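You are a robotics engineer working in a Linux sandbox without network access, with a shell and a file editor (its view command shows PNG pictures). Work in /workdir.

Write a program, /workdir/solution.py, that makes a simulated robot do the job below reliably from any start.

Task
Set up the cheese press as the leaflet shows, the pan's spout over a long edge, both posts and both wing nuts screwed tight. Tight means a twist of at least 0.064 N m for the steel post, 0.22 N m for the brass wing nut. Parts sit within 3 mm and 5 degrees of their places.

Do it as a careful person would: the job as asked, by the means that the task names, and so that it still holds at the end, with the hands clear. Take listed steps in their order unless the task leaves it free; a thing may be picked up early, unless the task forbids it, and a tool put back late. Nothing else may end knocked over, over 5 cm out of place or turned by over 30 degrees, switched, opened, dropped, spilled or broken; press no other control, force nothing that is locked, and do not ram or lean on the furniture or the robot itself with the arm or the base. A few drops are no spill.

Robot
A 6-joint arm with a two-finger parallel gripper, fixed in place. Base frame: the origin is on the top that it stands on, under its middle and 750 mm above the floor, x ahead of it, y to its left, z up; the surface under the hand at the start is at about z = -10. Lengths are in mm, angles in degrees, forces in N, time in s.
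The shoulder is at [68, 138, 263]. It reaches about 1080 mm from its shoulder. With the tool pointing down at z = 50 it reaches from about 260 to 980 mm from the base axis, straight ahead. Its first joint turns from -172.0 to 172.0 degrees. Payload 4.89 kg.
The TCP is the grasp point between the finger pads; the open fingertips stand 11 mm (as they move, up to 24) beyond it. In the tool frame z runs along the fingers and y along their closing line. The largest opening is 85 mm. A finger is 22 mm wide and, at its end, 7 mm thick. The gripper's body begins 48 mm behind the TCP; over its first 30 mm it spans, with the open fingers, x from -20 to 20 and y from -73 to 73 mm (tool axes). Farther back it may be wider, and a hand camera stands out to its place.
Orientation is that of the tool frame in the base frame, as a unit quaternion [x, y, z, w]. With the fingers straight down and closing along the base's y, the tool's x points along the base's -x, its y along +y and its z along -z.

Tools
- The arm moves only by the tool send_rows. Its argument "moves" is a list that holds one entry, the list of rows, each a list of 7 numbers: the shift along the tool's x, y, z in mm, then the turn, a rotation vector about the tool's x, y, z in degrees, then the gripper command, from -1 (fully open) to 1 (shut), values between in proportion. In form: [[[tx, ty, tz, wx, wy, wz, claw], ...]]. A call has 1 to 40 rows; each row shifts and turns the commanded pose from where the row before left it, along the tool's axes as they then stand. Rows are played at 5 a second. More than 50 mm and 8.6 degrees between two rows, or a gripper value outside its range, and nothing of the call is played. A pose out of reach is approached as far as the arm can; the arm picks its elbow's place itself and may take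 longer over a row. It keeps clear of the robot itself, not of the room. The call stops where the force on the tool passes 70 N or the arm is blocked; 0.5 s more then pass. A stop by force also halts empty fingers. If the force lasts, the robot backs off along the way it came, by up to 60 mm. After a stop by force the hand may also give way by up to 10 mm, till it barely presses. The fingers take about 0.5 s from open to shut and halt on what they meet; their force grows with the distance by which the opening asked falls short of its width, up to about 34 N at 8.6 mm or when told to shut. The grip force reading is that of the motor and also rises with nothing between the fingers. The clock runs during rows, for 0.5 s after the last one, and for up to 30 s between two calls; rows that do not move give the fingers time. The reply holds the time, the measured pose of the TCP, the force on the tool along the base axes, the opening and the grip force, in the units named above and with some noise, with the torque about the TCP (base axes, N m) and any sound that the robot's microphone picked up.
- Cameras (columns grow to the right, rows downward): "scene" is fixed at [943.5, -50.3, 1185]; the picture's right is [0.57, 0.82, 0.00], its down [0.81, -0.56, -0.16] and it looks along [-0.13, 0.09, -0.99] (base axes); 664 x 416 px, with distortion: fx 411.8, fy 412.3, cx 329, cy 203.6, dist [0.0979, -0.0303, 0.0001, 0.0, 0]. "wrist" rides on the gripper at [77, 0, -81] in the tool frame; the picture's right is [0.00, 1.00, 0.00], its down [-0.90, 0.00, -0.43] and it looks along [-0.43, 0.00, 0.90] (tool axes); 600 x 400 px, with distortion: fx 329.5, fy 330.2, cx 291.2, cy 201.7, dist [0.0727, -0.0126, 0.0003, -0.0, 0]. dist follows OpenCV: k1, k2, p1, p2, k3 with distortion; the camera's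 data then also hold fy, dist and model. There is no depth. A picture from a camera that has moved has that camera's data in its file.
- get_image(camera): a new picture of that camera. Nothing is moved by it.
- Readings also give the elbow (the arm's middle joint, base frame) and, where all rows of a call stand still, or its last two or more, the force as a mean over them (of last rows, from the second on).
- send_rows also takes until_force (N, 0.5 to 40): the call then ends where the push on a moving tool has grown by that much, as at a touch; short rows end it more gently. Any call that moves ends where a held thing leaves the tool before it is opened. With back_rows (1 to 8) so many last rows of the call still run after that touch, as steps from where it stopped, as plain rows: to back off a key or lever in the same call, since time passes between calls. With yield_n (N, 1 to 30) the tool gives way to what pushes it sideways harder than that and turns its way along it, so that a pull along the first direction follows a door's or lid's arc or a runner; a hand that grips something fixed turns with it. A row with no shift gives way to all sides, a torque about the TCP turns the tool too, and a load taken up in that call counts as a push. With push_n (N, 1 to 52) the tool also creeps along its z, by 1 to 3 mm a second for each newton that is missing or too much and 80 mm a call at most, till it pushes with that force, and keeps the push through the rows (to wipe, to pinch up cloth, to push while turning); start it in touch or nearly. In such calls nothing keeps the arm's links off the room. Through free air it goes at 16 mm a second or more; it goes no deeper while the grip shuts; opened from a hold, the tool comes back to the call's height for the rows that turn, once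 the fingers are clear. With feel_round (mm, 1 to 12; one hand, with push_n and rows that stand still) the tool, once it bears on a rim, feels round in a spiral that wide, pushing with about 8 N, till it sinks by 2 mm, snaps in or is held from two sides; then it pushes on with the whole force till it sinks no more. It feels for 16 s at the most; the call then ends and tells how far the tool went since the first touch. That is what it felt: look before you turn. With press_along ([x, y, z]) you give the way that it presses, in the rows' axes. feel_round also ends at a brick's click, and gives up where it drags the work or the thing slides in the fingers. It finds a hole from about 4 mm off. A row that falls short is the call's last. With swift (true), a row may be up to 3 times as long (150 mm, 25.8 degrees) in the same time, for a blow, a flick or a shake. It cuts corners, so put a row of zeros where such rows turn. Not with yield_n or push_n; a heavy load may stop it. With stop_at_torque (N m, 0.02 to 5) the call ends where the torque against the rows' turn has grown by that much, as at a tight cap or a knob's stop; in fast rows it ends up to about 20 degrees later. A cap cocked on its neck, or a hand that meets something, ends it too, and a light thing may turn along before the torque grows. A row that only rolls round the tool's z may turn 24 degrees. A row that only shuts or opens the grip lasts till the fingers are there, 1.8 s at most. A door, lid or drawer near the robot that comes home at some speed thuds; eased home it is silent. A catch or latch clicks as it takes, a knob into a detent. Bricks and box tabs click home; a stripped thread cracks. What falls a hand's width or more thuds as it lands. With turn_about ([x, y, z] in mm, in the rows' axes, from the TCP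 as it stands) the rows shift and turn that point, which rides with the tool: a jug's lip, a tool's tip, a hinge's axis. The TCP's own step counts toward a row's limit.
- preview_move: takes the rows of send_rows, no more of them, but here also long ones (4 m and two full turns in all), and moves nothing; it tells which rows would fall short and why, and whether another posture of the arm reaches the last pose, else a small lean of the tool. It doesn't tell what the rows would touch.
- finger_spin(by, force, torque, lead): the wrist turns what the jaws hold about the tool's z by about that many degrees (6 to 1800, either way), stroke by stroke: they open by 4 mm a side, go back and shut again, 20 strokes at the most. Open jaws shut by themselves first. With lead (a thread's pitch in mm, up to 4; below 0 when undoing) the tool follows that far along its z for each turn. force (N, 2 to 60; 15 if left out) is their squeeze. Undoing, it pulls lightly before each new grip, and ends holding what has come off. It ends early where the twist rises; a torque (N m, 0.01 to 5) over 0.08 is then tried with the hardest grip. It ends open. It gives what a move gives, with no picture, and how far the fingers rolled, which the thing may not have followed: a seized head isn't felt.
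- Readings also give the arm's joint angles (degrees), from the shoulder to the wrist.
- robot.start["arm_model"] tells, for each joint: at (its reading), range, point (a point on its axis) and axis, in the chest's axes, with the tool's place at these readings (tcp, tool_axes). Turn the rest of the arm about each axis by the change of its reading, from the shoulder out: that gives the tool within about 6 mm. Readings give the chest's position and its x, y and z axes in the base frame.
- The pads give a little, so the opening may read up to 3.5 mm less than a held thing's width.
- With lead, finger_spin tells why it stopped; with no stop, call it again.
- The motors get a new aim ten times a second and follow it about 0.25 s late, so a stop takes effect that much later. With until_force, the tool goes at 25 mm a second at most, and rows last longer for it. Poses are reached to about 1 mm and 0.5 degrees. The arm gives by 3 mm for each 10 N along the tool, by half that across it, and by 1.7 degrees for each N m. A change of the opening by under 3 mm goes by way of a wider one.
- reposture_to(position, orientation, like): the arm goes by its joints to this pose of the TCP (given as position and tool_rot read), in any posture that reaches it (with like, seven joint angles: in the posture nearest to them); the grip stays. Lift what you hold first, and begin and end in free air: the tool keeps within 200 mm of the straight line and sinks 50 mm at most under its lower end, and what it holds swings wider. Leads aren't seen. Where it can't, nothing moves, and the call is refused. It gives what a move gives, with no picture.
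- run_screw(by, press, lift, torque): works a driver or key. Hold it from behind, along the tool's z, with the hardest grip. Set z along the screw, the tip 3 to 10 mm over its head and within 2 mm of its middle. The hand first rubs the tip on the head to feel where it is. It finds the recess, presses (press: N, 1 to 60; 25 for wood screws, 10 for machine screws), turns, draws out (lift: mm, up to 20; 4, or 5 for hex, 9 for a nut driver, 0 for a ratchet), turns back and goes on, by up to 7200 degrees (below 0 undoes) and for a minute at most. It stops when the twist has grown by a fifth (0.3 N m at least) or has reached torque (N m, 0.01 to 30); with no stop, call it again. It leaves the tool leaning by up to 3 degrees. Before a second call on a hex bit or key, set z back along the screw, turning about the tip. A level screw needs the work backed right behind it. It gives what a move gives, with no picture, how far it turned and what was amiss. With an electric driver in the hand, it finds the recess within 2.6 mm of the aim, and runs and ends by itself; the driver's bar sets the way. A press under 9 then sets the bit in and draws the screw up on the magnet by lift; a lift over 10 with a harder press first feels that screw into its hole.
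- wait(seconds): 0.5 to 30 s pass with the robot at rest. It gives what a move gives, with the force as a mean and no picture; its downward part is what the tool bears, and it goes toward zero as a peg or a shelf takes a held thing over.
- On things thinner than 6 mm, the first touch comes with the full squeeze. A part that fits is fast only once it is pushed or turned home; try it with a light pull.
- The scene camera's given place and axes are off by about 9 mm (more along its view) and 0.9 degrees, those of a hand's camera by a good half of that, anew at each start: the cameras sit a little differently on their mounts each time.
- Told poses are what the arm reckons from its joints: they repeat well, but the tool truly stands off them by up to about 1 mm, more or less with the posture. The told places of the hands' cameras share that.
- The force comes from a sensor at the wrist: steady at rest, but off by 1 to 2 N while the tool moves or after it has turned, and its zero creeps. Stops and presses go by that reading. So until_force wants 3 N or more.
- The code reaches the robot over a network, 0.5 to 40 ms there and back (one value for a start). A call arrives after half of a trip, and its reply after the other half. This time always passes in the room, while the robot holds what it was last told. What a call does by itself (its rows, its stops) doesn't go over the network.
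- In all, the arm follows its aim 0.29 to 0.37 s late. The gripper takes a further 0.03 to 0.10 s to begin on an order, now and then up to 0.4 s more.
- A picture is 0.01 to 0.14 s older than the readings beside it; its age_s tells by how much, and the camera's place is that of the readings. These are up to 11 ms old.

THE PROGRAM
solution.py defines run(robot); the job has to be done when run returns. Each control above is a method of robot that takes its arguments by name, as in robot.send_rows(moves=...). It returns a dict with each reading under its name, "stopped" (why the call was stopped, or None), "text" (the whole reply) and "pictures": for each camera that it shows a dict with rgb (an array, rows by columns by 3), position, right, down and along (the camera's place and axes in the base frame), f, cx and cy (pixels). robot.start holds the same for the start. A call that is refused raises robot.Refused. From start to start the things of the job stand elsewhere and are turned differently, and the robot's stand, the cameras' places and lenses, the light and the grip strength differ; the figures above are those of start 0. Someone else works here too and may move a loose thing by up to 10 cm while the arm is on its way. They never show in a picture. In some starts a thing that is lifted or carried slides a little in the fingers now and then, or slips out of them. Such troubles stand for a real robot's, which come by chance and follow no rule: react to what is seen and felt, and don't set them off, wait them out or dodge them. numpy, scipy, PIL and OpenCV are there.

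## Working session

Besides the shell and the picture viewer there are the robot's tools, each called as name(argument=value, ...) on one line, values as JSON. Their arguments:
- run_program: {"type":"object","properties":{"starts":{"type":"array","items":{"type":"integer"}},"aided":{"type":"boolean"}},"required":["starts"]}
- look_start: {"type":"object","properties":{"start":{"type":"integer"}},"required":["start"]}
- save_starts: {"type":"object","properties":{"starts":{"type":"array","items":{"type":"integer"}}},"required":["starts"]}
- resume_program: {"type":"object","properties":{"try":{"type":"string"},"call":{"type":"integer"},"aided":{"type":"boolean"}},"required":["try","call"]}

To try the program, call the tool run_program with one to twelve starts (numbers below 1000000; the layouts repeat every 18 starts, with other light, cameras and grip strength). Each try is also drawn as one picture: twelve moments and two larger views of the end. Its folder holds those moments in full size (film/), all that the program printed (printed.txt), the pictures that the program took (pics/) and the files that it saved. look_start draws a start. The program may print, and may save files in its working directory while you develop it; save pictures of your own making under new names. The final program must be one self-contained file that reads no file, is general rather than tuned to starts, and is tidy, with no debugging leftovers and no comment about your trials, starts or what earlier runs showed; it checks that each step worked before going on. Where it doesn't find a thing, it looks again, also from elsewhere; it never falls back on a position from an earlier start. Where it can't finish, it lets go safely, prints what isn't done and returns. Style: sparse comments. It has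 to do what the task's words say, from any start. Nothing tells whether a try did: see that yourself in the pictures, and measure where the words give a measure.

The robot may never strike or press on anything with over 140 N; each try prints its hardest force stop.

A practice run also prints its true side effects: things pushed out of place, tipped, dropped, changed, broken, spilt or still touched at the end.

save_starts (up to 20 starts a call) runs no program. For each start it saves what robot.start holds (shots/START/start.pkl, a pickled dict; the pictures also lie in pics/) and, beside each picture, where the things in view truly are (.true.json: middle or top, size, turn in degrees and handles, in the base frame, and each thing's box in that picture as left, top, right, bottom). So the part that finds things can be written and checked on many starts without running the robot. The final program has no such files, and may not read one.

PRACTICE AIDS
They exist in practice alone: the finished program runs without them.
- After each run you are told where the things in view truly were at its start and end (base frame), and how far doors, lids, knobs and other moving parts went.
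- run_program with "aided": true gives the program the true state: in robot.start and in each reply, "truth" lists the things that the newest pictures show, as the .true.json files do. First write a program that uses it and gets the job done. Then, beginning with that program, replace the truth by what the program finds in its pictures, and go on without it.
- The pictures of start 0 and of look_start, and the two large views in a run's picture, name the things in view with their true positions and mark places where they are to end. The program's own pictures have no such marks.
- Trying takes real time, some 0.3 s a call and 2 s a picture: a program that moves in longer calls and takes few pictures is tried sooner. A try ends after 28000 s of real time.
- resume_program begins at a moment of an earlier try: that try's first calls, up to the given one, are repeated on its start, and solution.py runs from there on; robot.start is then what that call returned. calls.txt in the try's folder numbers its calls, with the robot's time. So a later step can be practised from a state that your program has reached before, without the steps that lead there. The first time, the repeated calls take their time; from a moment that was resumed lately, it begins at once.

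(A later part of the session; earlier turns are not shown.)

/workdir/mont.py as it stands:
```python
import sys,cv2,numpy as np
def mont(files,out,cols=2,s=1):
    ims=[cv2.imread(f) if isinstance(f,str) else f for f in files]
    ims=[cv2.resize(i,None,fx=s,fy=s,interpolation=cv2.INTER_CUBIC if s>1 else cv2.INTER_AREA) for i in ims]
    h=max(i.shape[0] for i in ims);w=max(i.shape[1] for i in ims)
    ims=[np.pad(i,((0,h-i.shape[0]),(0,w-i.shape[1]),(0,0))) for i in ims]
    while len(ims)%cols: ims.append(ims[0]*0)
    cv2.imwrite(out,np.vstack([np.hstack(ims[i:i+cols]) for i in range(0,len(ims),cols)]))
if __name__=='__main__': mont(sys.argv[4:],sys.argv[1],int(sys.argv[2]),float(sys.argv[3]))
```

run_program(starts=[132,133,134,135,136,137,138,139,140,141,142,143])

```text
start 132: the program ran to its end; ended at 1437 s after 859 calls; force stops 0; side effects: none; picture: runs/025_start132/film.png
truly, at the start (base frame, mm): marble press bed middle [733.0, -40.0, 9.0], turned 91.0 degrees; drip pan middle [797.0, -496.0, 8.0], turned 86.0 degrees; cheese mold middle [825.0, -267.0, 33.0], turned 86.0 degrees; follower disc middle [715.0, -342.0, 15.0], turned 86.0 degrees; pusher block middle [843.0, -377.0, 21.0], turned 86.0 degrees; maple press bar middle [868.0, 230.0, 14.0], turned 90.0 degrees; coil spring middle [745.0, 130.0, 14.0], turned 90.0 degrees; coil spring middle [745.0, 185.0, 14.0], turned 90.0 degrees; walnut yoke middle [804.0, 230.0, 12.0], turned 90.0 degrees; brass washer middle [866.0, 393.0, 8.0], turned 90.0 degrees; brass washer middle [806.0, 393.0, 8.0], turned 90.0 degrees; steel post middle [678.0, 310.0, 91.0], turned 90.0 degrees; brass wing nut middle [745.0, 255.0, 9.0], turned 90.0 degrees; steel post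 middle [678.0, 390.0, 91.0], turned 90.0 degrees; brass wing nut middle [745.0, 340.0, 9.0], turned 90.0 degrees; cheese press leaflet middle [367.0, 28.0, 123.0], turned 93.0 degrees
truly, at the end (base frame, mm): marble press bed middle [733.0, -39.0, 9.0], turned 92.0 degrees; drip pan middle [744.0, -38.0, 25.0], turned 92.0 degrees; cheese mold middle [732.0, -39.0, 54.0], turned 59.0 degrees; follower disc middle [732.0, -39.0, 77.0], turned 119.0 degrees; pusher block middle [732.0, -39.0, 93.0], turned 119.0 degrees; maple press bar middle [733.0, -39.0, 123.0], turned -88.0 degrees; walnut yoke middle [732.0, -39.0, 169.0], turned -88.0 degrees; brass washer middle [729.0, 56.0, 177.0], turned 29.0 degrees; brass washer middle [735.0, -135.0, 178.0], turned 32.0 degrees; steel post middle [736.0, -134.0, 108.0], turned 62.0 degrees; brass wing nut middle [730.0, 56.0, 191.0], turned -105.0 degrees; steel post middle [730.0, 56.0, 108.0], turned 62.0 degrees; brass wing nut middle [736.0, -134.0, 191.0], turned -48.0 degrees
The press is set up and tight.

start 133: the program ran to its end; ended at 1352 s after 806 calls; force stops 0; side effects: none; picture: runs/025_start133/film.png
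truly, at the start (base frame, mm): marble press bed middle [631.0, 83.0, 19.0], turned 46.0 degrees; drip pan middle [337.0, -269.0, 18.0], turned 39.0 degrees; cheese mold middle [523.0, -133.0, 43.0], turned 39.0 degrees; follower disc middle [393.0, -104.0, 25.0], turned 39.0 degrees; pusher block middle [455.0, -221.0, 31.0], turned 39.0 degrees; maple press bar middle [918.0, 185.0, 24.0], turned 45.0 degrees; coil spring middle [760.0, 201.0, 24.0], turned 45.0 degrees; coil spring middle [799.0, 240.0, 24.0], turned 45.0 degrees; walnut yoke middle [873.0, 230.0, 22.0], turned 45.0 degrees; brass washer middle [1032.0, 302.0, 18.0], turned 45.0 degrees; brass washer middle [989.0, 344.0, 18.0], turned 45.0 degrees; steel post middle [840.0, 376.0, 101.0], turned 45.0 degrees; brass wing nut middle [849.0, 290.0, 19.0], turned 45.0 degrees; steel post middle [897.0, 433.0, 101.0], turned 45.0 degrees; brass wing nut middle [909.0, 350.0, 19.0], turned 45.0 degrees; cheese press leaflet middle [408.0, 377.0, 133.0], turned 33.0 degrees
truly, at the end (base frame, mm): marble press bed middle [631.0, 83.0, 19.0], turned 46.0 degrees; drip pan middle [638.0, 75.0, 35.0], turned 47.0 degrees; cheese mold middle [630.0, 83.0, 64.0], turned 85.0 degrees; follower disc middle [631.0, 83.0, 87.0], turned 55.0 degrees; pusher block middle [630.0, 83.0, 103.0], turned 55.0 degrees; maple press bar middle [630.0, 83.0, 133.0], turned 46.0 degrees; walnut yoke middle [630.0, 83.0, 179.0], turned 46.0 degrees; brass washer middle [696.0, 152.0, 187.0], turned -27.0 degrees; brass washer middle [565.0, 15.0, 188.0], turned -29.0 degrees; steel post middle [565.0, 15.0, 118.0], turned 1.0 degrees; brass wing nut middle [565.0, 15.0, 201.0], turned -94.0 degrees; steel post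 middle [697.0, 152.0, 118.0], turned -29.0 degrees; brass wing nut middle [697.0, 152.0, 201.0], turned -152.0 degrees
The press is set up and tight.

start 134: the program ran to its end; ended at 1430 s after 794 calls; force stops 0; side effects: none; picture: runs/025_start134/film.png
truly, at the start (base frame, mm): marble press bed middle [649.0, 66.0, 19.0], turned 48.0 degrees; drip pan middle [370.0, -277.0, 18.0], turned 47.0 degrees; cheese mold middle [536.0, -118.0, 43.0], turned 47.0 degrees; follower disc middle [403.0, -107.0, 25.0], turned 47.0 degrees; pusher block middle [481.0, -214.0, 31.0], turned 47.0 degrees; maple press bar middle [918.0, 185.0, 24.0], turned 45.0 degrees; coil spring middle [760.0, 202.0, 24.0], turned 45.0 degrees; coil spring middle [799.0, 240.0, 24.0], turned 45.0 degrees; walnut yoke middle [873.0, 231.0, 22.0], turned 45.0 degrees; brass washer middle [1032.0, 302.0, 18.0], turned 45.0 degrees; brass washer middle [989.0, 344.0, 18.0], turned 45.0 degrees; steel post middle [840.0, 376.0, 101.0], turned 45.0 degrees; brass wing nut middle [849.0, 290.0, 19.0], turned 45.0 degrees; steel post middle [897.0, 433.0, 101.0], turned 45.0 degrees; brass wing nut middle [909.0, 350.0, 19.0], turned 45.0 degrees; curd board middle [416.0, -173.0, 4.0], turned 47.0 degrees
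truly, at the end (base frame, mm): marble press bed middle [649.0, 66.0, 19.0], turned 48.0 degrees; drip pan middle [657.0, 58.0, 35.0], turned 48.0 degrees; cheese mold middle [650.0, 66.0, 64.0], turned 154.0 degrees; follower disc middle [650.0, 66.0, 87.0], turned 65.0 degrees; pusher block middle [650.0, 67.0, 103.0], turned 65.0 degrees; maple press bar middle [649.0, 66.0, 133.0], turned 48.0 degrees; coil spring middle [712.0, 137.0, 157.0], turned 153.0 degrees; coil spring middle [585.0, -5.0, 157.0], turned 3.0 degrees; walnut yoke middle [649.0, 65.0, 179.0], turned 48.0 degrees; brass washer middle [713.0, 137.0, 188.0], turned -28.0 degrees; brass washer middle [585.0, -5.0, 188.0], turned -60.0 degrees; steel post middle [585.0, -5.0, 118.0], turned 3.0 degrees; brass wing nut middle [712.0, 137.0, 201.0], turned 83.0 degrees; steel post middle [712.0, 137.0, 118.0], turned -27.0 degrees; brass wing nut middle [585.0, -5.0, 201.0], turned -92.0 degrees
fitting the nut: it is not where it was
The press is set up and tight.

start 135: the program ran to its end; ended at 1528 s after 884 calls; force stops 0; side effects: none; picture: runs/025_start135/film.png
truly, at the start (base frame, mm): marble press bed middle [632.0, 79.0, 19.0], turned 47.0 degrees; drip pan middle [368.0, -280.0, 18.0], turned 44.0 degrees; cheese mold middle [543.0, -129.0, 43.0], turned 44.0 degrees; follower disc middle [411.0, -111.0, 25.0], turned 44.0 degrees; pusher block middle [482.0, -223.0, 31.0], turned 44.0 degrees; maple press bar middle [918.0, 185.0, 24.0], turned 45.0 degrees; coil spring middle [760.0, 202.0, 24.0], turned 45.0 degrees; coil spring middle [799.0, 240.0, 24.0], turned 45.0 degrees; walnut yoke middle [873.0, 231.0, 22.0], turned 45.0 degrees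; brass washer middle [1032.0, 302.0, 18.0], turned 45.0 degrees; brass washer middle [989.0, 344.0, 18.0], turned 45.0 degrees; steel post middle [840.0, 376.0, 101.0], turned 45.0 degrees; brass wing nut middle [849.0, 290.0, 19.0], turned 45.0 degrees; steel post middle [897.0, 433.0, 101.0], turned 45.0 degrees; brass wing nut middle [909.0, 350.0, 19.0], turned 45.0 degrees; cheese press leaflet middle [351.0, 306.0, 133.0], turned 55.0 degrees
truly, at the end (base frame, mm): marble press bed middle [632.0, 79.0, 19.0], turned 47.0 degrees; drip pan middle [640.0, 70.0, 35.0], turned 47.0 degrees; cheese mold middle [631.0, 79.0, 64.0], turned 91.0 degrees; follower disc middle [631.0, 80.0, 87.0], turned 61.0 degrees; pusher block middle [632.0, 80.0, 103.0], turned 61.0 degrees; maple press bar middle [632.0, 79.0, 133.0], turned 47.0 degrees; walnut yoke middle [631.0, 81.0, 179.0], turned 47.0 degrees; brass washer middle [696.0, 150.0, 187.0], turned -26.0 degrees; brass washer middle [567.0, 9.0, 188.0], turned -28.0 degrees; steel post middle [567.0, 9.0, 118.0], turned 2.0 degrees; brass wing nut middle [567.0, 9.0, 201.0], turned -43.0 degrees; steel post middle [696.0, 149.0, 118.0], turned -27.0 degrees; brass wing nut middle [696.0, 149.0, 201.0], turned 175.0 degrees
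The press is set up and tight.

start 136: the program ran to its end; ended at 1524 s after 873 calls; force stops 0; side effects: none; picture: runs/025_start136/film.png
truly, at the start (base frame, mm): marble press bed middle [783.0, -38.0, 9.0], turned 91.0 degrees; drip pan middle [805.0, -482.0, 8.0], turned 92.0 degrees; cheese mold middle [811.0, -252.0, 33.0], turned 92.0 degrees; follower disc middle [709.0, -337.0, 15.0], turned 92.0 degrees; pusher block middle [839.0, -359.0, 21.0], turned 92.0 degrees; maple press bar middle [868.0, 230.0, 14.0], turned 90.0 degrees; coil spring middle [745.0, 130.0, 14.0], turned 90.0 degrees; coil spring middle [745.0, 185.0, 14.0], turned 90.0 degrees; walnut yoke middle [804.0, 230.0, 12.0], turned 90.0 degrees; brass washer middle [866.0, 393.0, 8.0], turned 90.0 degrees; brass washer middle [806.0, 393.0, 8.0], turned 90.0 degrees; steel post middle [678.0, 310.0, 91.0], turned 90.0 degrees; brass wing nut middle [745.0, 255.0, 9.0], turned 90.0 degrees; steel post middle [678.0, 390.0, 91.0], turned 90.0 degrees; brass wing nut middle [745.0, 340.0, 9.0], turned 90.0 degrees; cheese press leaflet middle [385.0, -141.0, 123.0], turned 104.0 degrees
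truly, at the end (base frame, mm): marble press bed middle [782.0, -38.0, 9.0], turned 91.0 degrees; drip pan middle [793.0, -38.0, 25.0], turned 91.0 degrees; cheese mold middle [782.0, -38.0, 54.0], turned 64.0 degrees; follower disc middle [782.0, -39.0, 77.0], turned 123.0 degrees; pusher block middle [781.0, -38.0, 93.0], turned 122.0 degrees; maple press bar middle [783.0, -39.0, 123.0], turned 91.0 degrees; walnut yoke middle [782.0, -38.0, 169.0], turned -90.0 degrees; brass washer middle [780.0, 57.0, 177.0], turned 27.0 degrees; brass washer middle [782.0, -133.0, 178.0], turned 30.0 degrees; steel post middle [783.0, -133.0, 108.0], turned 61.0 degrees; brass wing nut middle [781.0, 57.0, 191.0], turned -135.0 degrees; steel post middle [781.0, 57.0, 108.0], turned 61.0 degrees; brass wing nut middle [783.0, -133.0, 191.0], turned -2.0 degrees
fitting the nut: it left the fingers
fitting the nut: it left the fingers
The press is set up and tight.

start 137: the program ran to its end; ended at 1335 s after 806 calls; force stops 0; side effects: none; picture: runs/025_start137/film.png
truly, at the start (base frame, mm): marble press bed middle [656.0, 57.0, 19.0], turned 48.0 degrees; drip pan middle [370.0, -276.0, 18.0], turned 46.0 degrees; cheese mold middle [539.0, -120.0, 43.0], turned 46.0 degrees; follower disc middle [407.0, -106.0, 25.0], turned 46.0 degrees; pusher block middle [482.0, -215.0, 31.0], turned 46.0 degrees; maple press bar middle [918.0, 185.0, 24.0], turned 45.0 degrees; coil spring middle [760.0, 201.0, 24.0], turned 45.0 degrees; coil spring middle [799.0, 240.0, 24.0], turned 45.0 degrees; walnut yoke middle [873.0, 230.0, 22.0], turned 45.0 degrees; brass washer middle [1032.0, 302.0, 18.0], turned 45.0 degrees; brass washer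 middle [989.0, 344.0, 18.0], turned 45.0 degrees; steel post middle [840.0, 376.0, 101.0], turned 45.0 degrees; brass wing nut middle [849.0, 290.0, 19.0], turned 45.0 degrees; steel post middle [897.0, 433.0, 101.0], turned 45.0 degrees; brass wing nut middle [909.0, 350.0, 19.0], turned 45.0 degrees; cheese press leaflet middle [314.0, 309.0, 133.0], turned 29.0 degrees
truly, at the end (base frame, mm): marble press bed middle [656.0, 57.0, 19.0], turned 47.0 degrees; drip pan middle [663.0, 48.0, 35.0], turned 48.0 degrees; cheese mold middle [654.0, 57.0, 64.0], turned 152.0 degrees; follower disc middle [654.0, 57.0, 87.0], turned 63.0 degrees; pusher block middle [654.0, 57.0, 103.0], turned 63.0 degrees; maple press bar middle [655.0, 58.0, 133.0], turned 47.0 degrees; walnut yoke middle [656.0, 58.0, 179.0], turned 48.0 degrees; brass washer middle [719.0, 128.0, 187.0], turned -28.0 degrees; brass washer middle [591.0, -12.0, 188.0], turned -57.0 degrees; steel post middle [592.0, -13.0, 118.0], turned 3.0 degrees; brass wing nut middle [592.0, -13.0, 201.0], turned -93.0 degrees; steel post middle [720.0, 127.0, 118.0], turned -27.0 degrees; brass wing nut middle [720.0, 127.0, 201.0], turned -153.0 degrees
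tightening the nuts: the fingers did not close on the nut
The press is set up and tight.

start 138: the program ran to its end; ended at 1405 s after 850 calls; force stops 0; side effects: none; picture: runs/025_start138/film.png
truly, at the start (base frame, mm): marble press bed middle [611.0, 106.0, 19.0], turned 48.0 degrees; drip pan middle [366.0, -287.0, 18.0], turned 49.0 degrees; cheese mold middle [529.0, -123.0, 43.0], turned 49.0 degrees; follower disc middle [396.0, -115.0, 25.0], turned 49.0 degrees; pusher block middle [476.0, -221.0, 31.0], turned 49.0 degrees; maple press bar middle [918.0, 185.0, 24.0], turned 45.0 degrees; coil spring middle [760.0, 201.0, 24.0], turned 45.0 degrees; coil spring middle [799.0, 240.0, 24.0], turned 45.0 degrees; walnut yoke middle [873.0, 230.0, 22.0], turned 45.0 degrees; brass washer middle [1032.0, 302.0, 18.0], turned 45.0 degrees; brass washer middle [989.0, 344.0, 18.0], turned 45.0 degrees; steel post middle [840.0, 376.0, 101.0], turned 45.0 degrees; brass wing nut middle [849.0, 290.0, 19.0], turned 45.0 degrees; steel post middle [897.0, 433.0, 101.0], turned 45.0 degrees; brass wing nut middle [909.0, 350.0, 19.0], turned 45.0 degrees; cheese press leaflet middle [367.0, 321.0, 133.0], turned 51.0 degrees
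truly, at the end (base frame, mm): marble press bed middle [610.0, 105.0, 19.0], turned 48.0 degrees; drip pan middle [618.0, 97.0, 35.0], turned 48.0 degrees; cheese mold middle [610.0, 105.0, 64.0], turned 97.0 degrees; follower disc middle [609.0, 105.0, 87.0], turned 67.0 degrees; pusher block middle [609.0, 105.0, 103.0], turned 67.0 degrees; maple press bar middle [609.0, 105.0, 133.0], turned 48.0 degrees; walnut yoke middle [608.0, 105.0, 179.0], turned 48.0 degrees; brass washer middle [673.0, 176.0, 187.0], turned -31.0 degrees; brass washer middle [546.0, 35.0, 188.0], turned -30.0 degrees; steel post middle [546.0, 35.0, 118.0], turned 3.0 degrees; brass wing nut middle [546.0, 35.0, 201.0], turned -91.0 degrees; steel post middle [673.0, 176.0, 118.0], turned -28.0 degrees; brass wing nut middle [674.0, 176.0, 201.0], turned -136.0 degrees; cheese press leaflet middle [367.0, 322.0, 133.0], turned 52.0 degrees
The press is set up and tight.

start 139: the program ran to its end; ended at 1478 s after 866 calls; force stops 0; side effects: none; picture: runs/025_start139/film.png
truly, at the start (base frame, mm): marble press bed middle [612.0, 111.0, 19.0], turned 46.0 degrees; drip pan middle [347.0, -267.0, 18.0], turned 40.0 degrees; cheese mold middle [532.0, -130.0, 43.0], turned 40.0 degrees; follower disc middle [402.0, -102.0, 25.0], turned 40.0 degrees; pusher block middle [466.0, -218.0, 31.0], turned 40.0 degrees; maple press bar middle [918.0, 185.0, 24.0], turned 45.0 degrees; coil spring middle [760.0, 202.0, 24.0], turned 45.0 degrees; coil spring middle [799.0, 240.0, 24.0], turned 45.0 degrees; walnut yoke middle [873.0, 231.0, 22.0], turned 45.0 degrees; brass washer middle [1032.0, 302.0, 18.0], turned 45.0 degrees; brass washer middle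 [989.0, 344.0, 18.0], turned 45.0 degrees; steel post middle [840.0, 376.0, 101.0], turned 45.0 degrees; brass wing nut middle [849.0, 290.0, 19.0], turned 45.0 degrees; steel post middle [897.0, 433.0, 101.0], turned 45.0 degrees; brass wing nut middle [909.0, 350.0, 19.0], turned 45.0 degrees; curd board middle [407.0, -170.0, 4.0], turned 40.0 degrees
truly, at the end (base frame, mm): marble press bed middle [611.0, 112.0, 19.0], turned 46.0 degrees; drip pan middle [618.0, 104.0, 35.0], turned 47.0 degrees; cheese mold middle [609.0, 112.0, 64.0], turned 86.0 degrees; follower disc middle [610.0, 113.0, 87.0], turned 23.0 degrees; pusher block middle [610.0, 114.0, 103.0], turned 56.0 degrees; maple press bar middle [611.0, 113.0, 133.0], turned 46.0 degrees; coil spring middle [677.0, 181.0, 157.0], turned 151.0 degrees; coil spring middle [544.0, 44.0, 157.0], turned 1.0 degrees; walnut yoke middle [611.0, 112.0, 179.0], turned 46.0 degrees; brass washer middle [677.0, 181.0, 187.0], turned -32.0 degrees; brass washer middle [545.0, 43.0, 188.0], turned -31.0 degrees; steel post middle [545.0, 44.0, 118.0], turned 1.0 degrees; brass wing nut middle [545.0, 44.0, 201.0], turned -86.0 degrees; steel post middle [677.0, 180.0, 118.0], turned -29.0 degrees; brass wing nut middle [677.0, 180.0, 201.0], turned -154.0 degrees; cheese press leaflet middle [366.0, 294.0, 133.0], turned 37.0 degrees
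fitting the follower: it is not where it was
The press is set up and tight.

start 140: the program ran to its end; ended at 1472 s after 870 calls; force stops 0; side effects: none; picture: runs/025_start140/film.png
truly, at the start (base frame, mm): marble press bed middle [664.0, 56.0, 19.0], turned 43.0 degrees; drip pan middle [350.0, -270.0, 18.0], turned 41.0 degrees; cheese mold middle [532.0, -128.0, 43.0], turned 41.0 degrees; follower disc middle [401.0, -103.0, 25.0], turned 41.0 degrees; pusher block middle [468.0, -218.0, 31.0], turned 41.0 degrees; maple press bar middle [918.0, 185.0, 24.0], turned 45.0 degrees; coil spring middle [760.0, 202.0, 24.0], turned 45.0 degrees; coil spring middle [799.0, 240.0, 24.0], turned 45.0 degrees; walnut yoke middle [873.0, 231.0, 22.0], turned 45.0 degrees; brass washer middle [1032.0, 302.0, 18.0], turned 45.0 degrees; brass washer middle [989.0, 344.0, 18.0], turned 45.0 degrees; steel post middle [840.0, 376.0, 101.0], turned 45.0 degrees; brass wing nut middle [849.0, 290.0, 19.0], turned 45.0 degrees; steel post middle [897.0, 433.0, 101.0], turned 45.0 degrees; brass wing nut middle [909.0, 350.0, 19.0], turned 45.0 degrees; cheese press leaflet middle [366.0, 305.0, 133.0], turned 43.0 degrees
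truly, at the end (base frame, mm): marble press bed middle [664.0, 56.0, 19.0], turned 43.0 degrees; drip pan middle [657.0, 64.0, 35.0], turned -138.0 degrees; cheese mold middle [665.0, 56.0, 64.0], turned 144.0 degrees; follower disc middle [664.0, 56.0, 87.0], turned 54.0 degrees; pusher block middle [664.0, 56.0, 103.0], turned 53.0 degrees; maple press bar middle [664.0, 56.0, 133.0], turned 42.0 degrees; coil spring middle [733.0, 121.0, 157.0], turned 118.0 degrees; walnut yoke middle [663.0, 56.0, 179.0], turned 43.0 degrees; brass washer middle [733.0, 121.0, 187.0], turned -33.0 degrees; brass washer middle [593.0, -8.0, 188.0], turned -59.0 degrees; steel post middle [594.0, -8.0, 118.0], turned -3.0 degrees; brass wing nut middle [594.0, -8.0, 201.0], turned -100.0 degrees; steel post middle [734.0, 121.0, 118.0], turned -32.0 degrees; brass wing nut middle [734.0, 121.0, 201.0], turned -155.0 degrees
The press is set up and tight.

start 141: the program ran to its end; ended at 1538 s after 888 calls; force stops 0; side effects: none; picture: runs/025_start141/film.png
truly, at the start (base frame, mm): marble press bed middle [626.0, 81.0, 19.0], turned 45.0 degrees; drip pan middle [361.0, -264.0, 18.0], turned 46.0 degrees; cheese mold middle [531.0, -109.0, 43.0], turned 46.0 degrees; follower disc middle [399.0, -94.0, 25.0], turned 46.0 degrees; pusher block middle [473.0, -203.0, 31.0], turned 46.0 degrees; maple press bar middle [918.0, 185.0, 24.0], turned 45.0 degrees; coil spring middle [760.0, 201.0, 24.0], turned 45.0 degrees; coil spring middle [799.0, 240.0, 24.0], turned 45.0 degrees; walnut yoke middle [873.0, 230.0, 22.0], turned 45.0 degrees; brass washer middle [1032.0, 302.0, 18.0], turned 45.0 degrees; brass washer middle [989.0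, 344.0, 18.0], turned 45.0 degrees; steel post middle [840.0, 376.0, 101.0], turned 45.0 degrees; brass wing nut middle [849.0, 290.0, 19.0], turned 45.0 degrees; steel post middle [897.0, 433.0, 101.0], turned 45.0 degrees; brass wing nut middle [909.0, 350.0, 19.0], turned 45.0 degrees; curd board middle [410.0, -161.0, 4.0], turned 46.0 degrees
truly, at the end (base frame, mm): marble press bed middle [626.0, 82.0, 19.0], turned 45.0 degrees; drip pan middle [635.0, 73.0, 35.0], turned 44.0 degrees; cheese mold middle [627.0, 82.0, 64.0], turned 151.0 degrees; follower disc middle [626.0, 82.0, 87.0], turned 60.0 degrees; pusher block middle [626.0, 82.0, 103.0], turned 60.0 degrees; maple press bar middle [625.0, 82.0, 133.0], turned 45.0 degrees; walnut yoke middle [626.0, 82.0, 179.0], turned 45.0 degrees; brass washer middle [692.0, 150.0, 187.0], turned -29.0 degrees; brass washer middle [558.0, 14.0, 188.0], turned -29.0 degrees; steel post middle [559.0, 14.0, 118.0], turned 0.0 degrees; brass wing nut middle [559.0, 15.0, 201.0], turned -92.0 degrees; steel post middle [693.0, 149.0, 118.0], turned -30.0 degrees; brass wing nut middle [693.0, 149.0, 201.0], turned -153.0 degrees
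fitting the spring: it left the fingers
The press is set up and tight.

start 142: the program ran to its end; ended at 1385 s after 818 calls; force stops 0; side effects: none; picture: runs/025_start142/film.png
truly, at the start (base frame, mm): marble press bed middle [741.0, -46.0, 9.0], turned 92.0 degrees; drip pan middle [802.0, -504.0, 8.0], turned 94.0 degrees; cheese mold middle [802.0, -274.0, 33.0], turned 94.0 degrees; follower disc middle [702.0, -362.0, 15.0], turned 94.0 degrees; pusher block middle [833.0, -380.0, 21.0], turned 94.0 degrees; maple press bar middle [868.0, 230.0, 14.0], turned 90.0 degrees; coil spring middle [745.0, 130.0, 14.0], turned 90.0 degrees; coil spring middle [745.0, 185.0, 14.0], turned 90.0 degrees; walnut yoke middle [804.0, 230.0, 12.0], turned 90.0 degrees; brass washer middle [866.0, 393.0, 8.0], turned 90.0 degrees; brass washer middle [806.0, 393.0, 8.0], turned 90.0 degrees; steel post middle [678.0, 310.0, 91.0], turned 90.0 degrees; brass wing nut middle [745.0, 255.0, 9.0], turned 90.0 degrees; steel post middle [678.0, 390.0, 91.0], turned 90.0 degrees; brass wing nut middle [745.0, 340.0, 9.0], turned 90.0 degrees; cheese press leaflet middle [389.0, 1.0, 123.0], turned 88.0 degrees
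truly, at the end (base frame, mm): marble press bed middle [740.0, -45.0, 9.0], turned 92.0 degrees; drip pan middle [751.0, -46.0, 25.0], turned 93.0 degrees; cheese mold middle [740.0, -46.0, 54.0], turned 67.0 degrees; follower disc middle [739.0, -46.0, 77.0], turned 124.0 degrees; pusher block middle [739.0, -46.0, 93.0], turned 126.0 degrees; maple press bar middle [740.0, -46.0, 123.0], turned -87.0 degrees; walnut yoke middle [739.0, -46.0, 169.0], turned -88.0 degrees; brass washer middle [736.0, 49.0, 177.0], turned 25.0 degrees; brass washer middle [744.0, -141.0, 178.0], turned 30.0 degrees; steel post middle [744.0, -140.0, 108.0], turned 63.0 degrees; brass wing nut middle [736.0, 50.0, 191.0], turned -97.0 degrees; steel post middle [736.0, 50.0, 108.0], turned 62.0 degrees; brass wing nut middle [744.0, -140.0, 191.0], turned -61.0 degrees
fitting the follower: it left the fingers
The press is set up and tight.

start 143: the program ran to its end; ended at 1846 s after 1111 calls; force stops 0; side effects: none; picture: runs/025_start143/film.png
truly, at the start (base frame, mm): marble press bed middle [632.0, 85.0, 19.0], turned 43.0 degrees; drip pan middle [342.0, -276.0, 18.0], turned 42.0 degrees; cheese mold middle [523.0, -134.0, 43.0], turned 42.0 degrees; follower disc middle [392.0, -110.0, 25.0], turned 42.0 degrees; pusher block middle [459.0, -224.0, 31.0], turned 42.0 degrees; maple press bar middle [918.0, 185.0, 24.0], turned 45.0 degrees; coil spring middle [760.0, 202.0, 24.0], turned 45.0 degrees; coil spring middle [799.0, 240.0, 24.0], turned 45.0 degrees; walnut yoke middle [873.0, 231.0, 22.0], turned 45.0 degrees; brass washer middle [1032.0, 302.0, 18.0], turned 45.0 degrees; brass washer middle [989.0, 344.0, 18.0],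 turned 45.0 degrees; steel post middle [840.0, 376.0, 101.0], turned 45.0 degrees; brass wing nut middle [849.0, 290.0, 19.0], turned 45.0 degrees; steel post middle [897.0, 433.0, 101.0], turned 45.0 degrees; brass wing nut middle [909.0, 350.0, 19.0], turned 45.0 degrees; cheese press leaflet middle [332.0, 305.0, 133.0], turned 56.0 degrees
truly, at the end (base frame, mm): marble press bed middle [631.0, 86.0, 19.0], turned 43.0 degrees; drip pan middle [639.0, 78.0, 35.0], turned 43.0 degrees; cheese mold middle [632.0, 87.0, 64.0], turned 84.0 degrees; follower disc middle [631.0, 87.0, 87.0], turned 55.0 degrees; pusher block middle [631.0, 87.0, 103.0], turned 54.0 degrees; maple press bar middle [631.0, 87.0, 133.0], turned 43.0 degrees; walnut yoke middle [630.0, 86.0, 179.0], turned 43.0 degrees; brass washer middle [701.0, 152.0, 187.0], turned -36.0 degrees; brass washer middle [561.0, 22.0, 188.0], turned -32.0 degrees; steel post middle [562.0, 21.0, 118.0], turned -2.0 degrees; brass wing nut middle [562.0, 21.0, 201.0], turned -87.0 degrees; steel post middle [701.0, 151.0, 118.0], turned -32.0 degrees; brass wing nut middle [701.0, 151.0, 201.0], turned -163.0 degrees
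fitting the pan: the fingers did not close on it
The press is set up and tight.
```

```bash
cd /workdir && cmp solution.py runs/025_start132/solution.py && echo same && ls runs/025_start137 runs/025_start137/film | head -30; ls runs/025_start137/pics | wc -l; head -5 runs/025_start137/calls.txt | cut -c1-250; tail -130 runs/025_start137/calls.txt | cut -c1-160 | head -20; cat runs/025_start137/printed.txt; cat nuts.py
```

```text
same
runs/025_start137:
calls.txt
film
film.png
pics
printed.txt
solution.py

runs/025_start137/film:
00_0s.png
01_37s.png
02_107s.png
03_159s.png
04_239s.png
05_335s.png
06_421s.png
07_587s.png
08_803s.png
09_992s.png
10_1160s.png
11_1335s.png
254
1 1.1 s send_rows
2 1.1 s get_image
3 2.8 s get_image
4 6.2 s preview_move
5 8.8 s send_rows
677 1133.9 s send_rows
678 1136.4 s send_rows
679 1137.4 s send_rows
680 1137.5 s get_image
681 1140.3 s send_rows
682 1141.5 s send_rows
683 1143.9 s send_rows
684 1145.2 s send_rows
685 1145.2 s get_image
686 1148.2 s send_rows
687 1149.2 s send_rows
688 1154.4 s send_rows
689 1156.7 s send_rows
690 1156.8 s get_image
691 1159.7 s send_rows
692 1160.9 s send_rows
693 1164.1 s send_rows
694 1165.2 s send_rows
695 1165.2 s get_image
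696 1167.3 s send_rows
tightening the nuts: the fingers did not close on the nut
The press is set up and tight.
import sys,re,glob
for f in sorted(sum((glob.glob(f'runs/{a}*/log.txt') for a in sys.argv[1:]),[])):
    seq=[];j0=None;cur=None;stops=0;mx=0;low=1
    for l in open(f):
        w=l.split()
        if len(w)<3: continue
        if w[0].isdigit() and w[1]!='PIC':
            j=float(w[w.index('j6')+1]); o=float(w[w.index('o')+1])
            if w[2].startswith('probe<reach_nut'): seq.append(0);cur=None
            if w[2].startswith('grip<stroke_nut'):
                if o<40: j0=j
                elif j0 is not None: cur=j-j0;j0=None
            if w[2].startswith('roll<stroke_nut') and 'stop_at' in l: stops+='stopped' in l; mx=max(mx,float(w[w.index('tz')+1]))
        elif w[1]=='aim_wings' and cur is not None:
            seq[-1]+=cur+float(w[6]);cur=None;low=min(low,float(w[2][:4]))
    if seq: print(f[5:-8],[round(s/240,1) for s in seq],round(sum(seq)/240,1),'stops',stops,'max tz',mx,'low',low)
```

View /workdir/runs/025_start137/film.png

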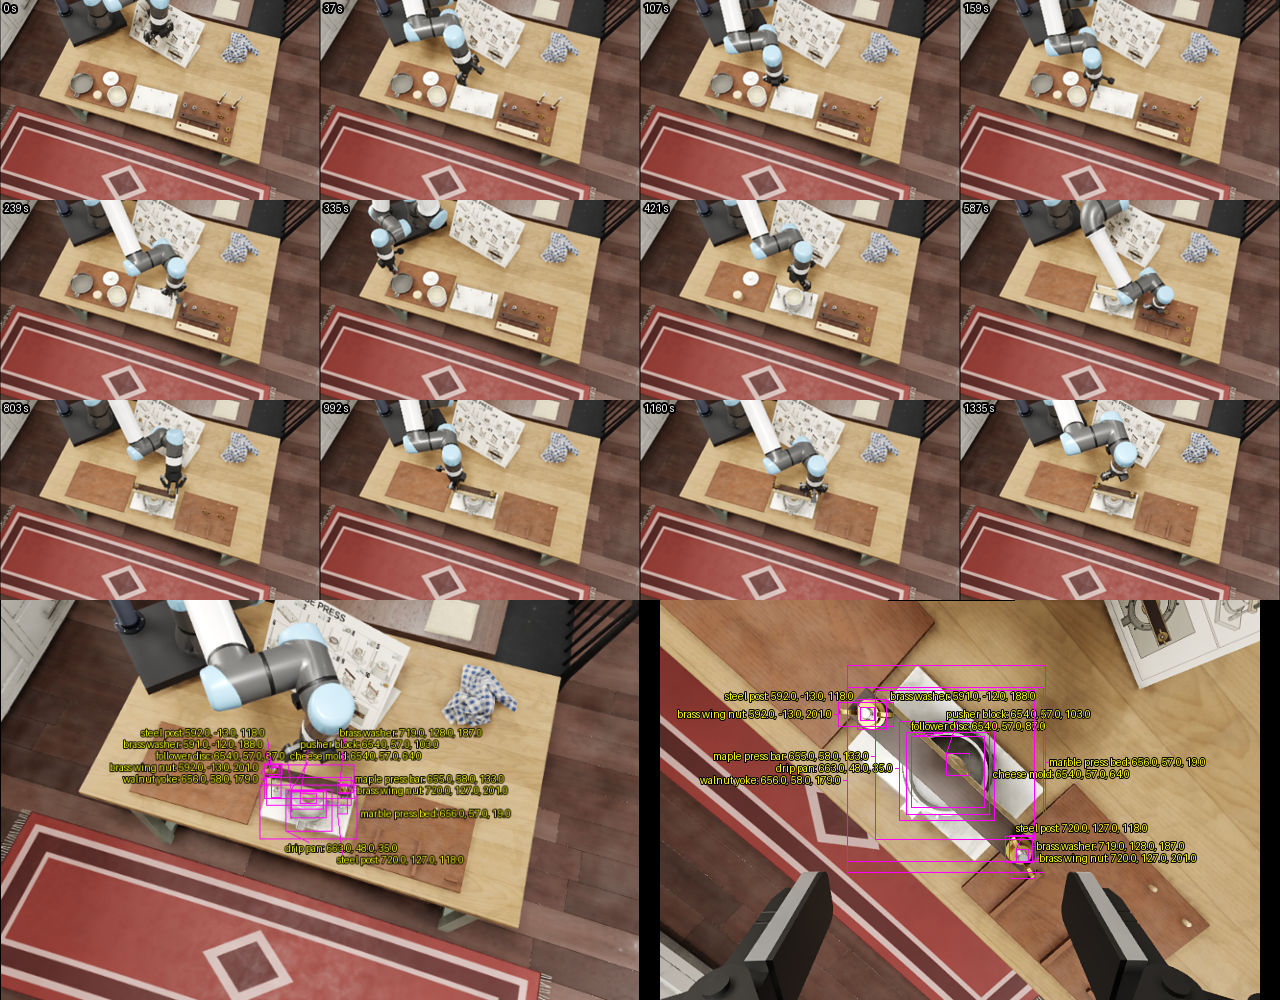

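View /workdir/runs/025_start143/film.png

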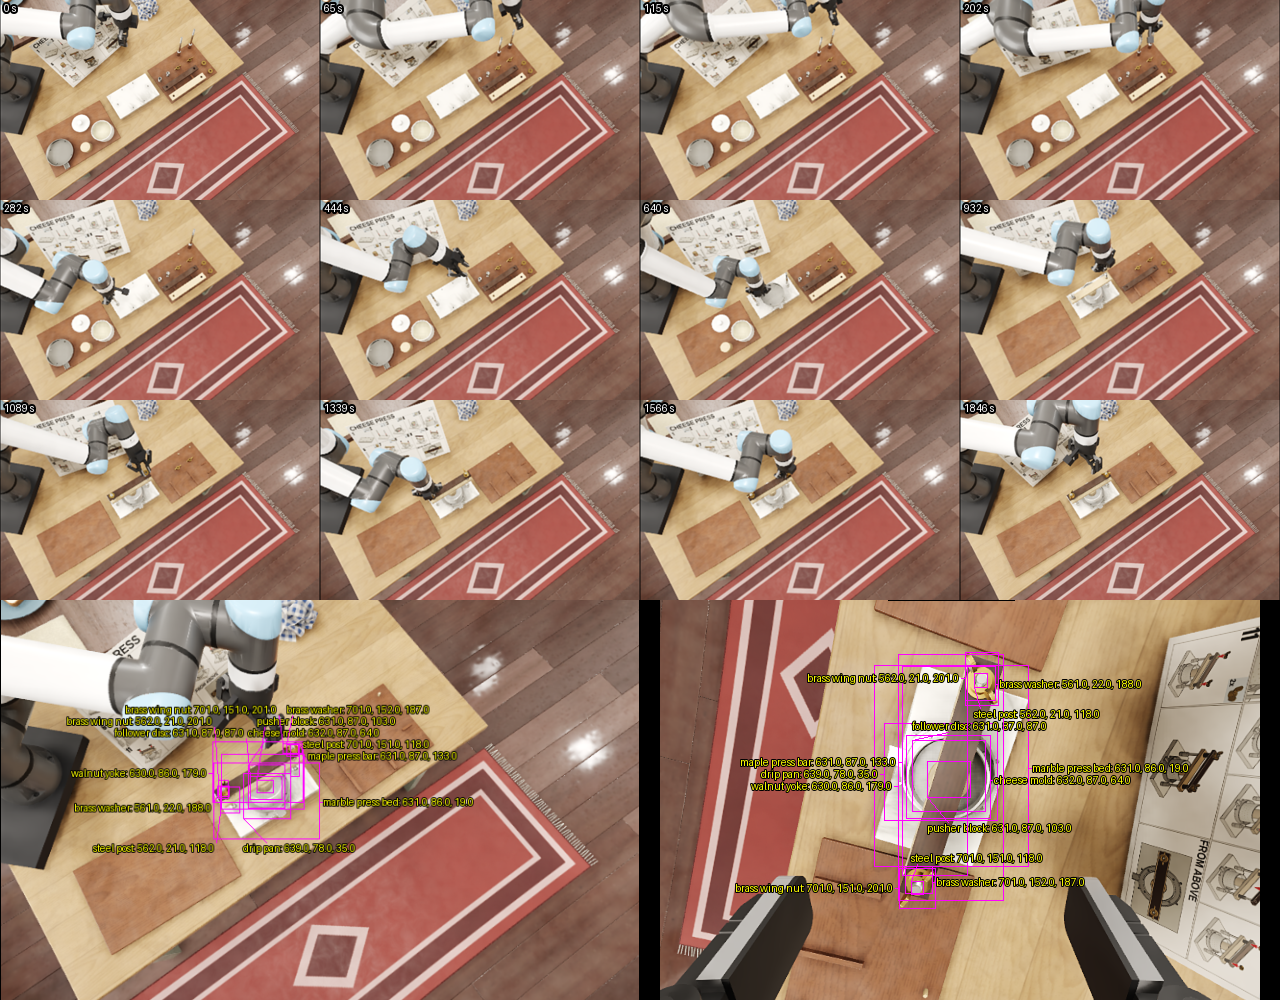

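```bash
cd /workdir && python3 - <<'E'
for s in (143,137,133):
    L=[l.split() for l in open(f'runs/025_start{s}/calls.txt')]
    c={'send_rows':'.','get_image':'I','preview_move':'p','wait':'w'}
    t=''.join(c.get(l[3],'?') for l in L if len(l)>3)
    print(s)
    for i in range(0,len(t),100): print('%4d %5s'%(i+1,L[i][1].split('.')[0]),t[i:i+100])
E
ls runs/025_start143/pics | head -50 | tr '\n' ' '
```

```text
143
   1     1 .IIp.Ip.Ip.Ip.Ip.Ip.Ip.Ip.Ip.Ip.Ip.Ip.Ip.Ip.Ip.Ip.I.p........p.Ip.I.p.Ip.I....p.I.......I...........
 101   248 .....................p....ww..ww...p.Ip.I.p.Ip.I....p.I.......I.....................................
 201   428 .......p.....ww..ww.ww.ww.ww.ww.ww.ww.ww.ww.ww.ww.ww...p.Ip.I.p.Ip.I....p.I.p.Ip.Ip.Ip.Ip.I.p.I....p
 301   626 ..Ip.I.........p.Ip.I.p.Ip.I....p.I........p.Ip.I.p.Ip.I....p.I..........p.Ip.I.p.Ip.I....p.I.......
 401   789 ...p.Ip.I.p.Ip.I....p.I..........p.Ip.I.p.Ip.I....p..I..........p.Ip.I.p.Ip.I....p..I..........p.Ip.
 501   957 I.p.Ip.I....p.I..........p.Ip.I.p.Ip.I....p..I..........p.Ip.I.p.Ip.I....p..I..........p.Ip.I.p.Ip.I
 601  1116 ....p..I.......I........................p.Ip.I.p.Ip.I....p..I.......I........................p.Ip.I.
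 701  1254 p.Ip........I....I....I......I....I....I....I....I....I....I....I......I......I..p.Ip.I.p.Ip........
 801  1411 I....I....I....I....I....I....I....I......I....I....I....I....I....I..p.Ip.I.p.Ip......ww..ww.ww.ww.
 901  1572 ww.ww.ww.ww.ww.ww.I..ww..ww.ww.ww.ww.ww.ww.ww.ww.ww.ww.ww.ww.I.p.Ip.....ww..ww.ww.ww.ww.ww.ww.ww.ww.
1001  1706 ww.ww.ww.ww.ww.ww.ww.ww.I..ww..ww.ww.ww.ww.ww.ww.I.p.Ip......ww..ww.ww.ww.ww.I..p.Ip.Ip.Ip.Ip.Ip.I.p
1101  1825 ........p.I
137
   1     1 .IIp.Ip.Ip.Ip.Ip.Ip.Ip.I.p.Ip.I....p.I................................p....ww..ww...p.Ip.I.p.Ip.I...
 101   213 .p.I................................p......ww..ww.ww...p.Ip.I.p.Ip.I....p..I.........p.Ip.I.p.Ip.I..
 201   388 ..p..I.........p.Ip.I.p.Ip.I....p.I..........p.Ip.I.p.Ip.I....p.I..........p.Ip.I.p.Ip.I....p.I.....
 301   556 .....p.Ip.I.p.Ip.I....p..I..........p.Ip.I.p.Ip.I....p..I..........p.Ip.I.p.Ip.I....p.I..........p.I
 401   717 p.I.p.Ip.I....p..I..........p.Ip.I.p.Ip.I....p.I..........p.Ip.I.p.Ip.I....p..I.........p.Ip.I.p.Ip.
 501   874 I....p..I.........p.Ip.I.p.Ip......I....I....I....I....I.....I....I....I....I....p.I.p.Ip......I....
 601  1021 I....I....I..p.Ip.I.p.Ip........I....I....I....I....I....I......I....I....I....I....I....I....I..p.I
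 701  1172 p.I.p.Ip....ww...ww.ww.I..ww..ww.ww.ww.ww.I.p.Ip......ww...ww.ww.ww.I.p.Ip....ww..ww.ww.I..p.Ip.Ip.I
 801  1325 p.Ip.I
133
   1     1 .IIp.Ip.Ip.Ip.Ip.Ip.Ip.I.p.Ip.I....p.I................................p...ww..ww.ww.ww.ww.ww...p.Ip.
 101   211 I.p.Ip.I....p.I................................p......ww..ww.ww.ww.ww...p.Ip.I.p.Ip.I....p..I.......
 201   388 ..p.Ip.I.p.Ip.I....p.I.........p.Ip.I.p.Ip.I....p.I..........p.Ip.I.p.Ip.I....p.I..........p.Ip.I.p.
 301   551 Ip.I....p.I..........p.Ip.I.p.Ip.I....p..I..........p.Ip.I.p.Ip.I....p..I..........p.Ip.I.p.Ip.I....
 401   723 p.I..........p.Ip.I.p.Ip.I....p..I..........p.Ip.I.p.Ip.I....p.I..........p.Ip.I.p.Ip.I....p..I.....
 501   892 ....p.Ip.I.p.Ip.I....p..I.........p.Ip.I.p.Ip......I....I....I....I....I....I....I......I....I....I.
 601  1041 ...I....I....I..p.Ip.I.p.Ip......I....I....I....I....I....I....I....I......I....I....I....I....I..p.
 701  1194 Ip.I.p.Ip......ww...ww.ww.I..ww..ww.ww.ww.I.p.Ip......ww...ww.ww.I.p.Ip....ww..ww.ww.ww.I..p.Ip.Ip.I
 801  1343 p.Ip.I
000_scene.json 000_scene.png 000_wrist.json 000_wrist.png 002_wrist.json 002_wrist.png 003_scene.json 003_scene.png 007_wrist.json 007_wrist.png 011_wrist.json 011_wrist.png 015_wrist.json 015_wrist.png 018_wrist.json 018_wrist.png 022_wrist.json 022_wrist.png 026_wrist.json 026_wrist.png 030_wrist.json 030_wrist.png 034_wrist.json 034_wrist.png 038_wrist.json 038_wrist.png 042_wrist.json 042_wrist.png 047_wrist.json 047_wrist.png 051_wrist.json 051_wrist.png 055_wrist.json 055_wrist.png 059_wrist.json 059_wrist.png 063_wrist.json 063_wrist.png 067_wrist.json 067_wrist.png 083_wrist.json 083_wrist.png 087_wrist.json 087_wrist.png 092_wrist.json 092_wrist.png 095_wrist.json 095_wrist.png 1021_wrist.json 1021_wrist.png 
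```

```bash
cd /workdir && python3 - <<'E'
import glob,cv2,re
from mont import mont
def pics(s):
    L=[l.split() for l in open(f'runs/025_start{s}/calls.txt')]
    ns=[int(l[0]) for l in L if len(l)>3 and l[3]=='get_image']
    fs=sorted(glob.glob(f'runs/025_start{s}/pics/*.png'),key=lambda f:int(f.split('/')[-1].split('_')[0]))[2:]
    print(len(ns),len(fs)); return dict(zip(ns,fs))
P=pics(143); print([n for n in P if 255<n<310])
Q=pics(137); print([n for n in Q if 555<n<610])
ims=[]
for D,n in [(P,18),(P,24),(P,27),(P,265),(P,268),(P,295),(Q,571),(Q,576),(Q,596)]:
    n=min(D,key=lambda k:abs(k-n)); im=cv2.imread(D[n]); cv2.putText(im,str(n),(10,30),0,1,(0,255,255),2); ims.append(im)
mont(ims,'v/a.png',3,0.85)
E
cat runs/025_start143/pics/007_wrist.json
```

```text
150 150
[258, 261, 265, 268, 275, 279, 282, 285, 288, 291, 295, 303, 306]
125 125
[556, 562, 567, 572, 577, 584, 588, 596, 601, 606]
{"position": [599.1, 86.8, 451.1], "right": [0.0002, 1.0, 0.0044], "down": [0.983, -0.0011, 0.1833], "along": [0.1833, 0.0044, -0.983], "f": 329.5, "cx": 291.2, "cy": 201.7, "fy": 330.2, "dist": [0.0727, -0.0126, 0.0003, -0.0, 0], "model": "radial", "age_s": 0.051}
```

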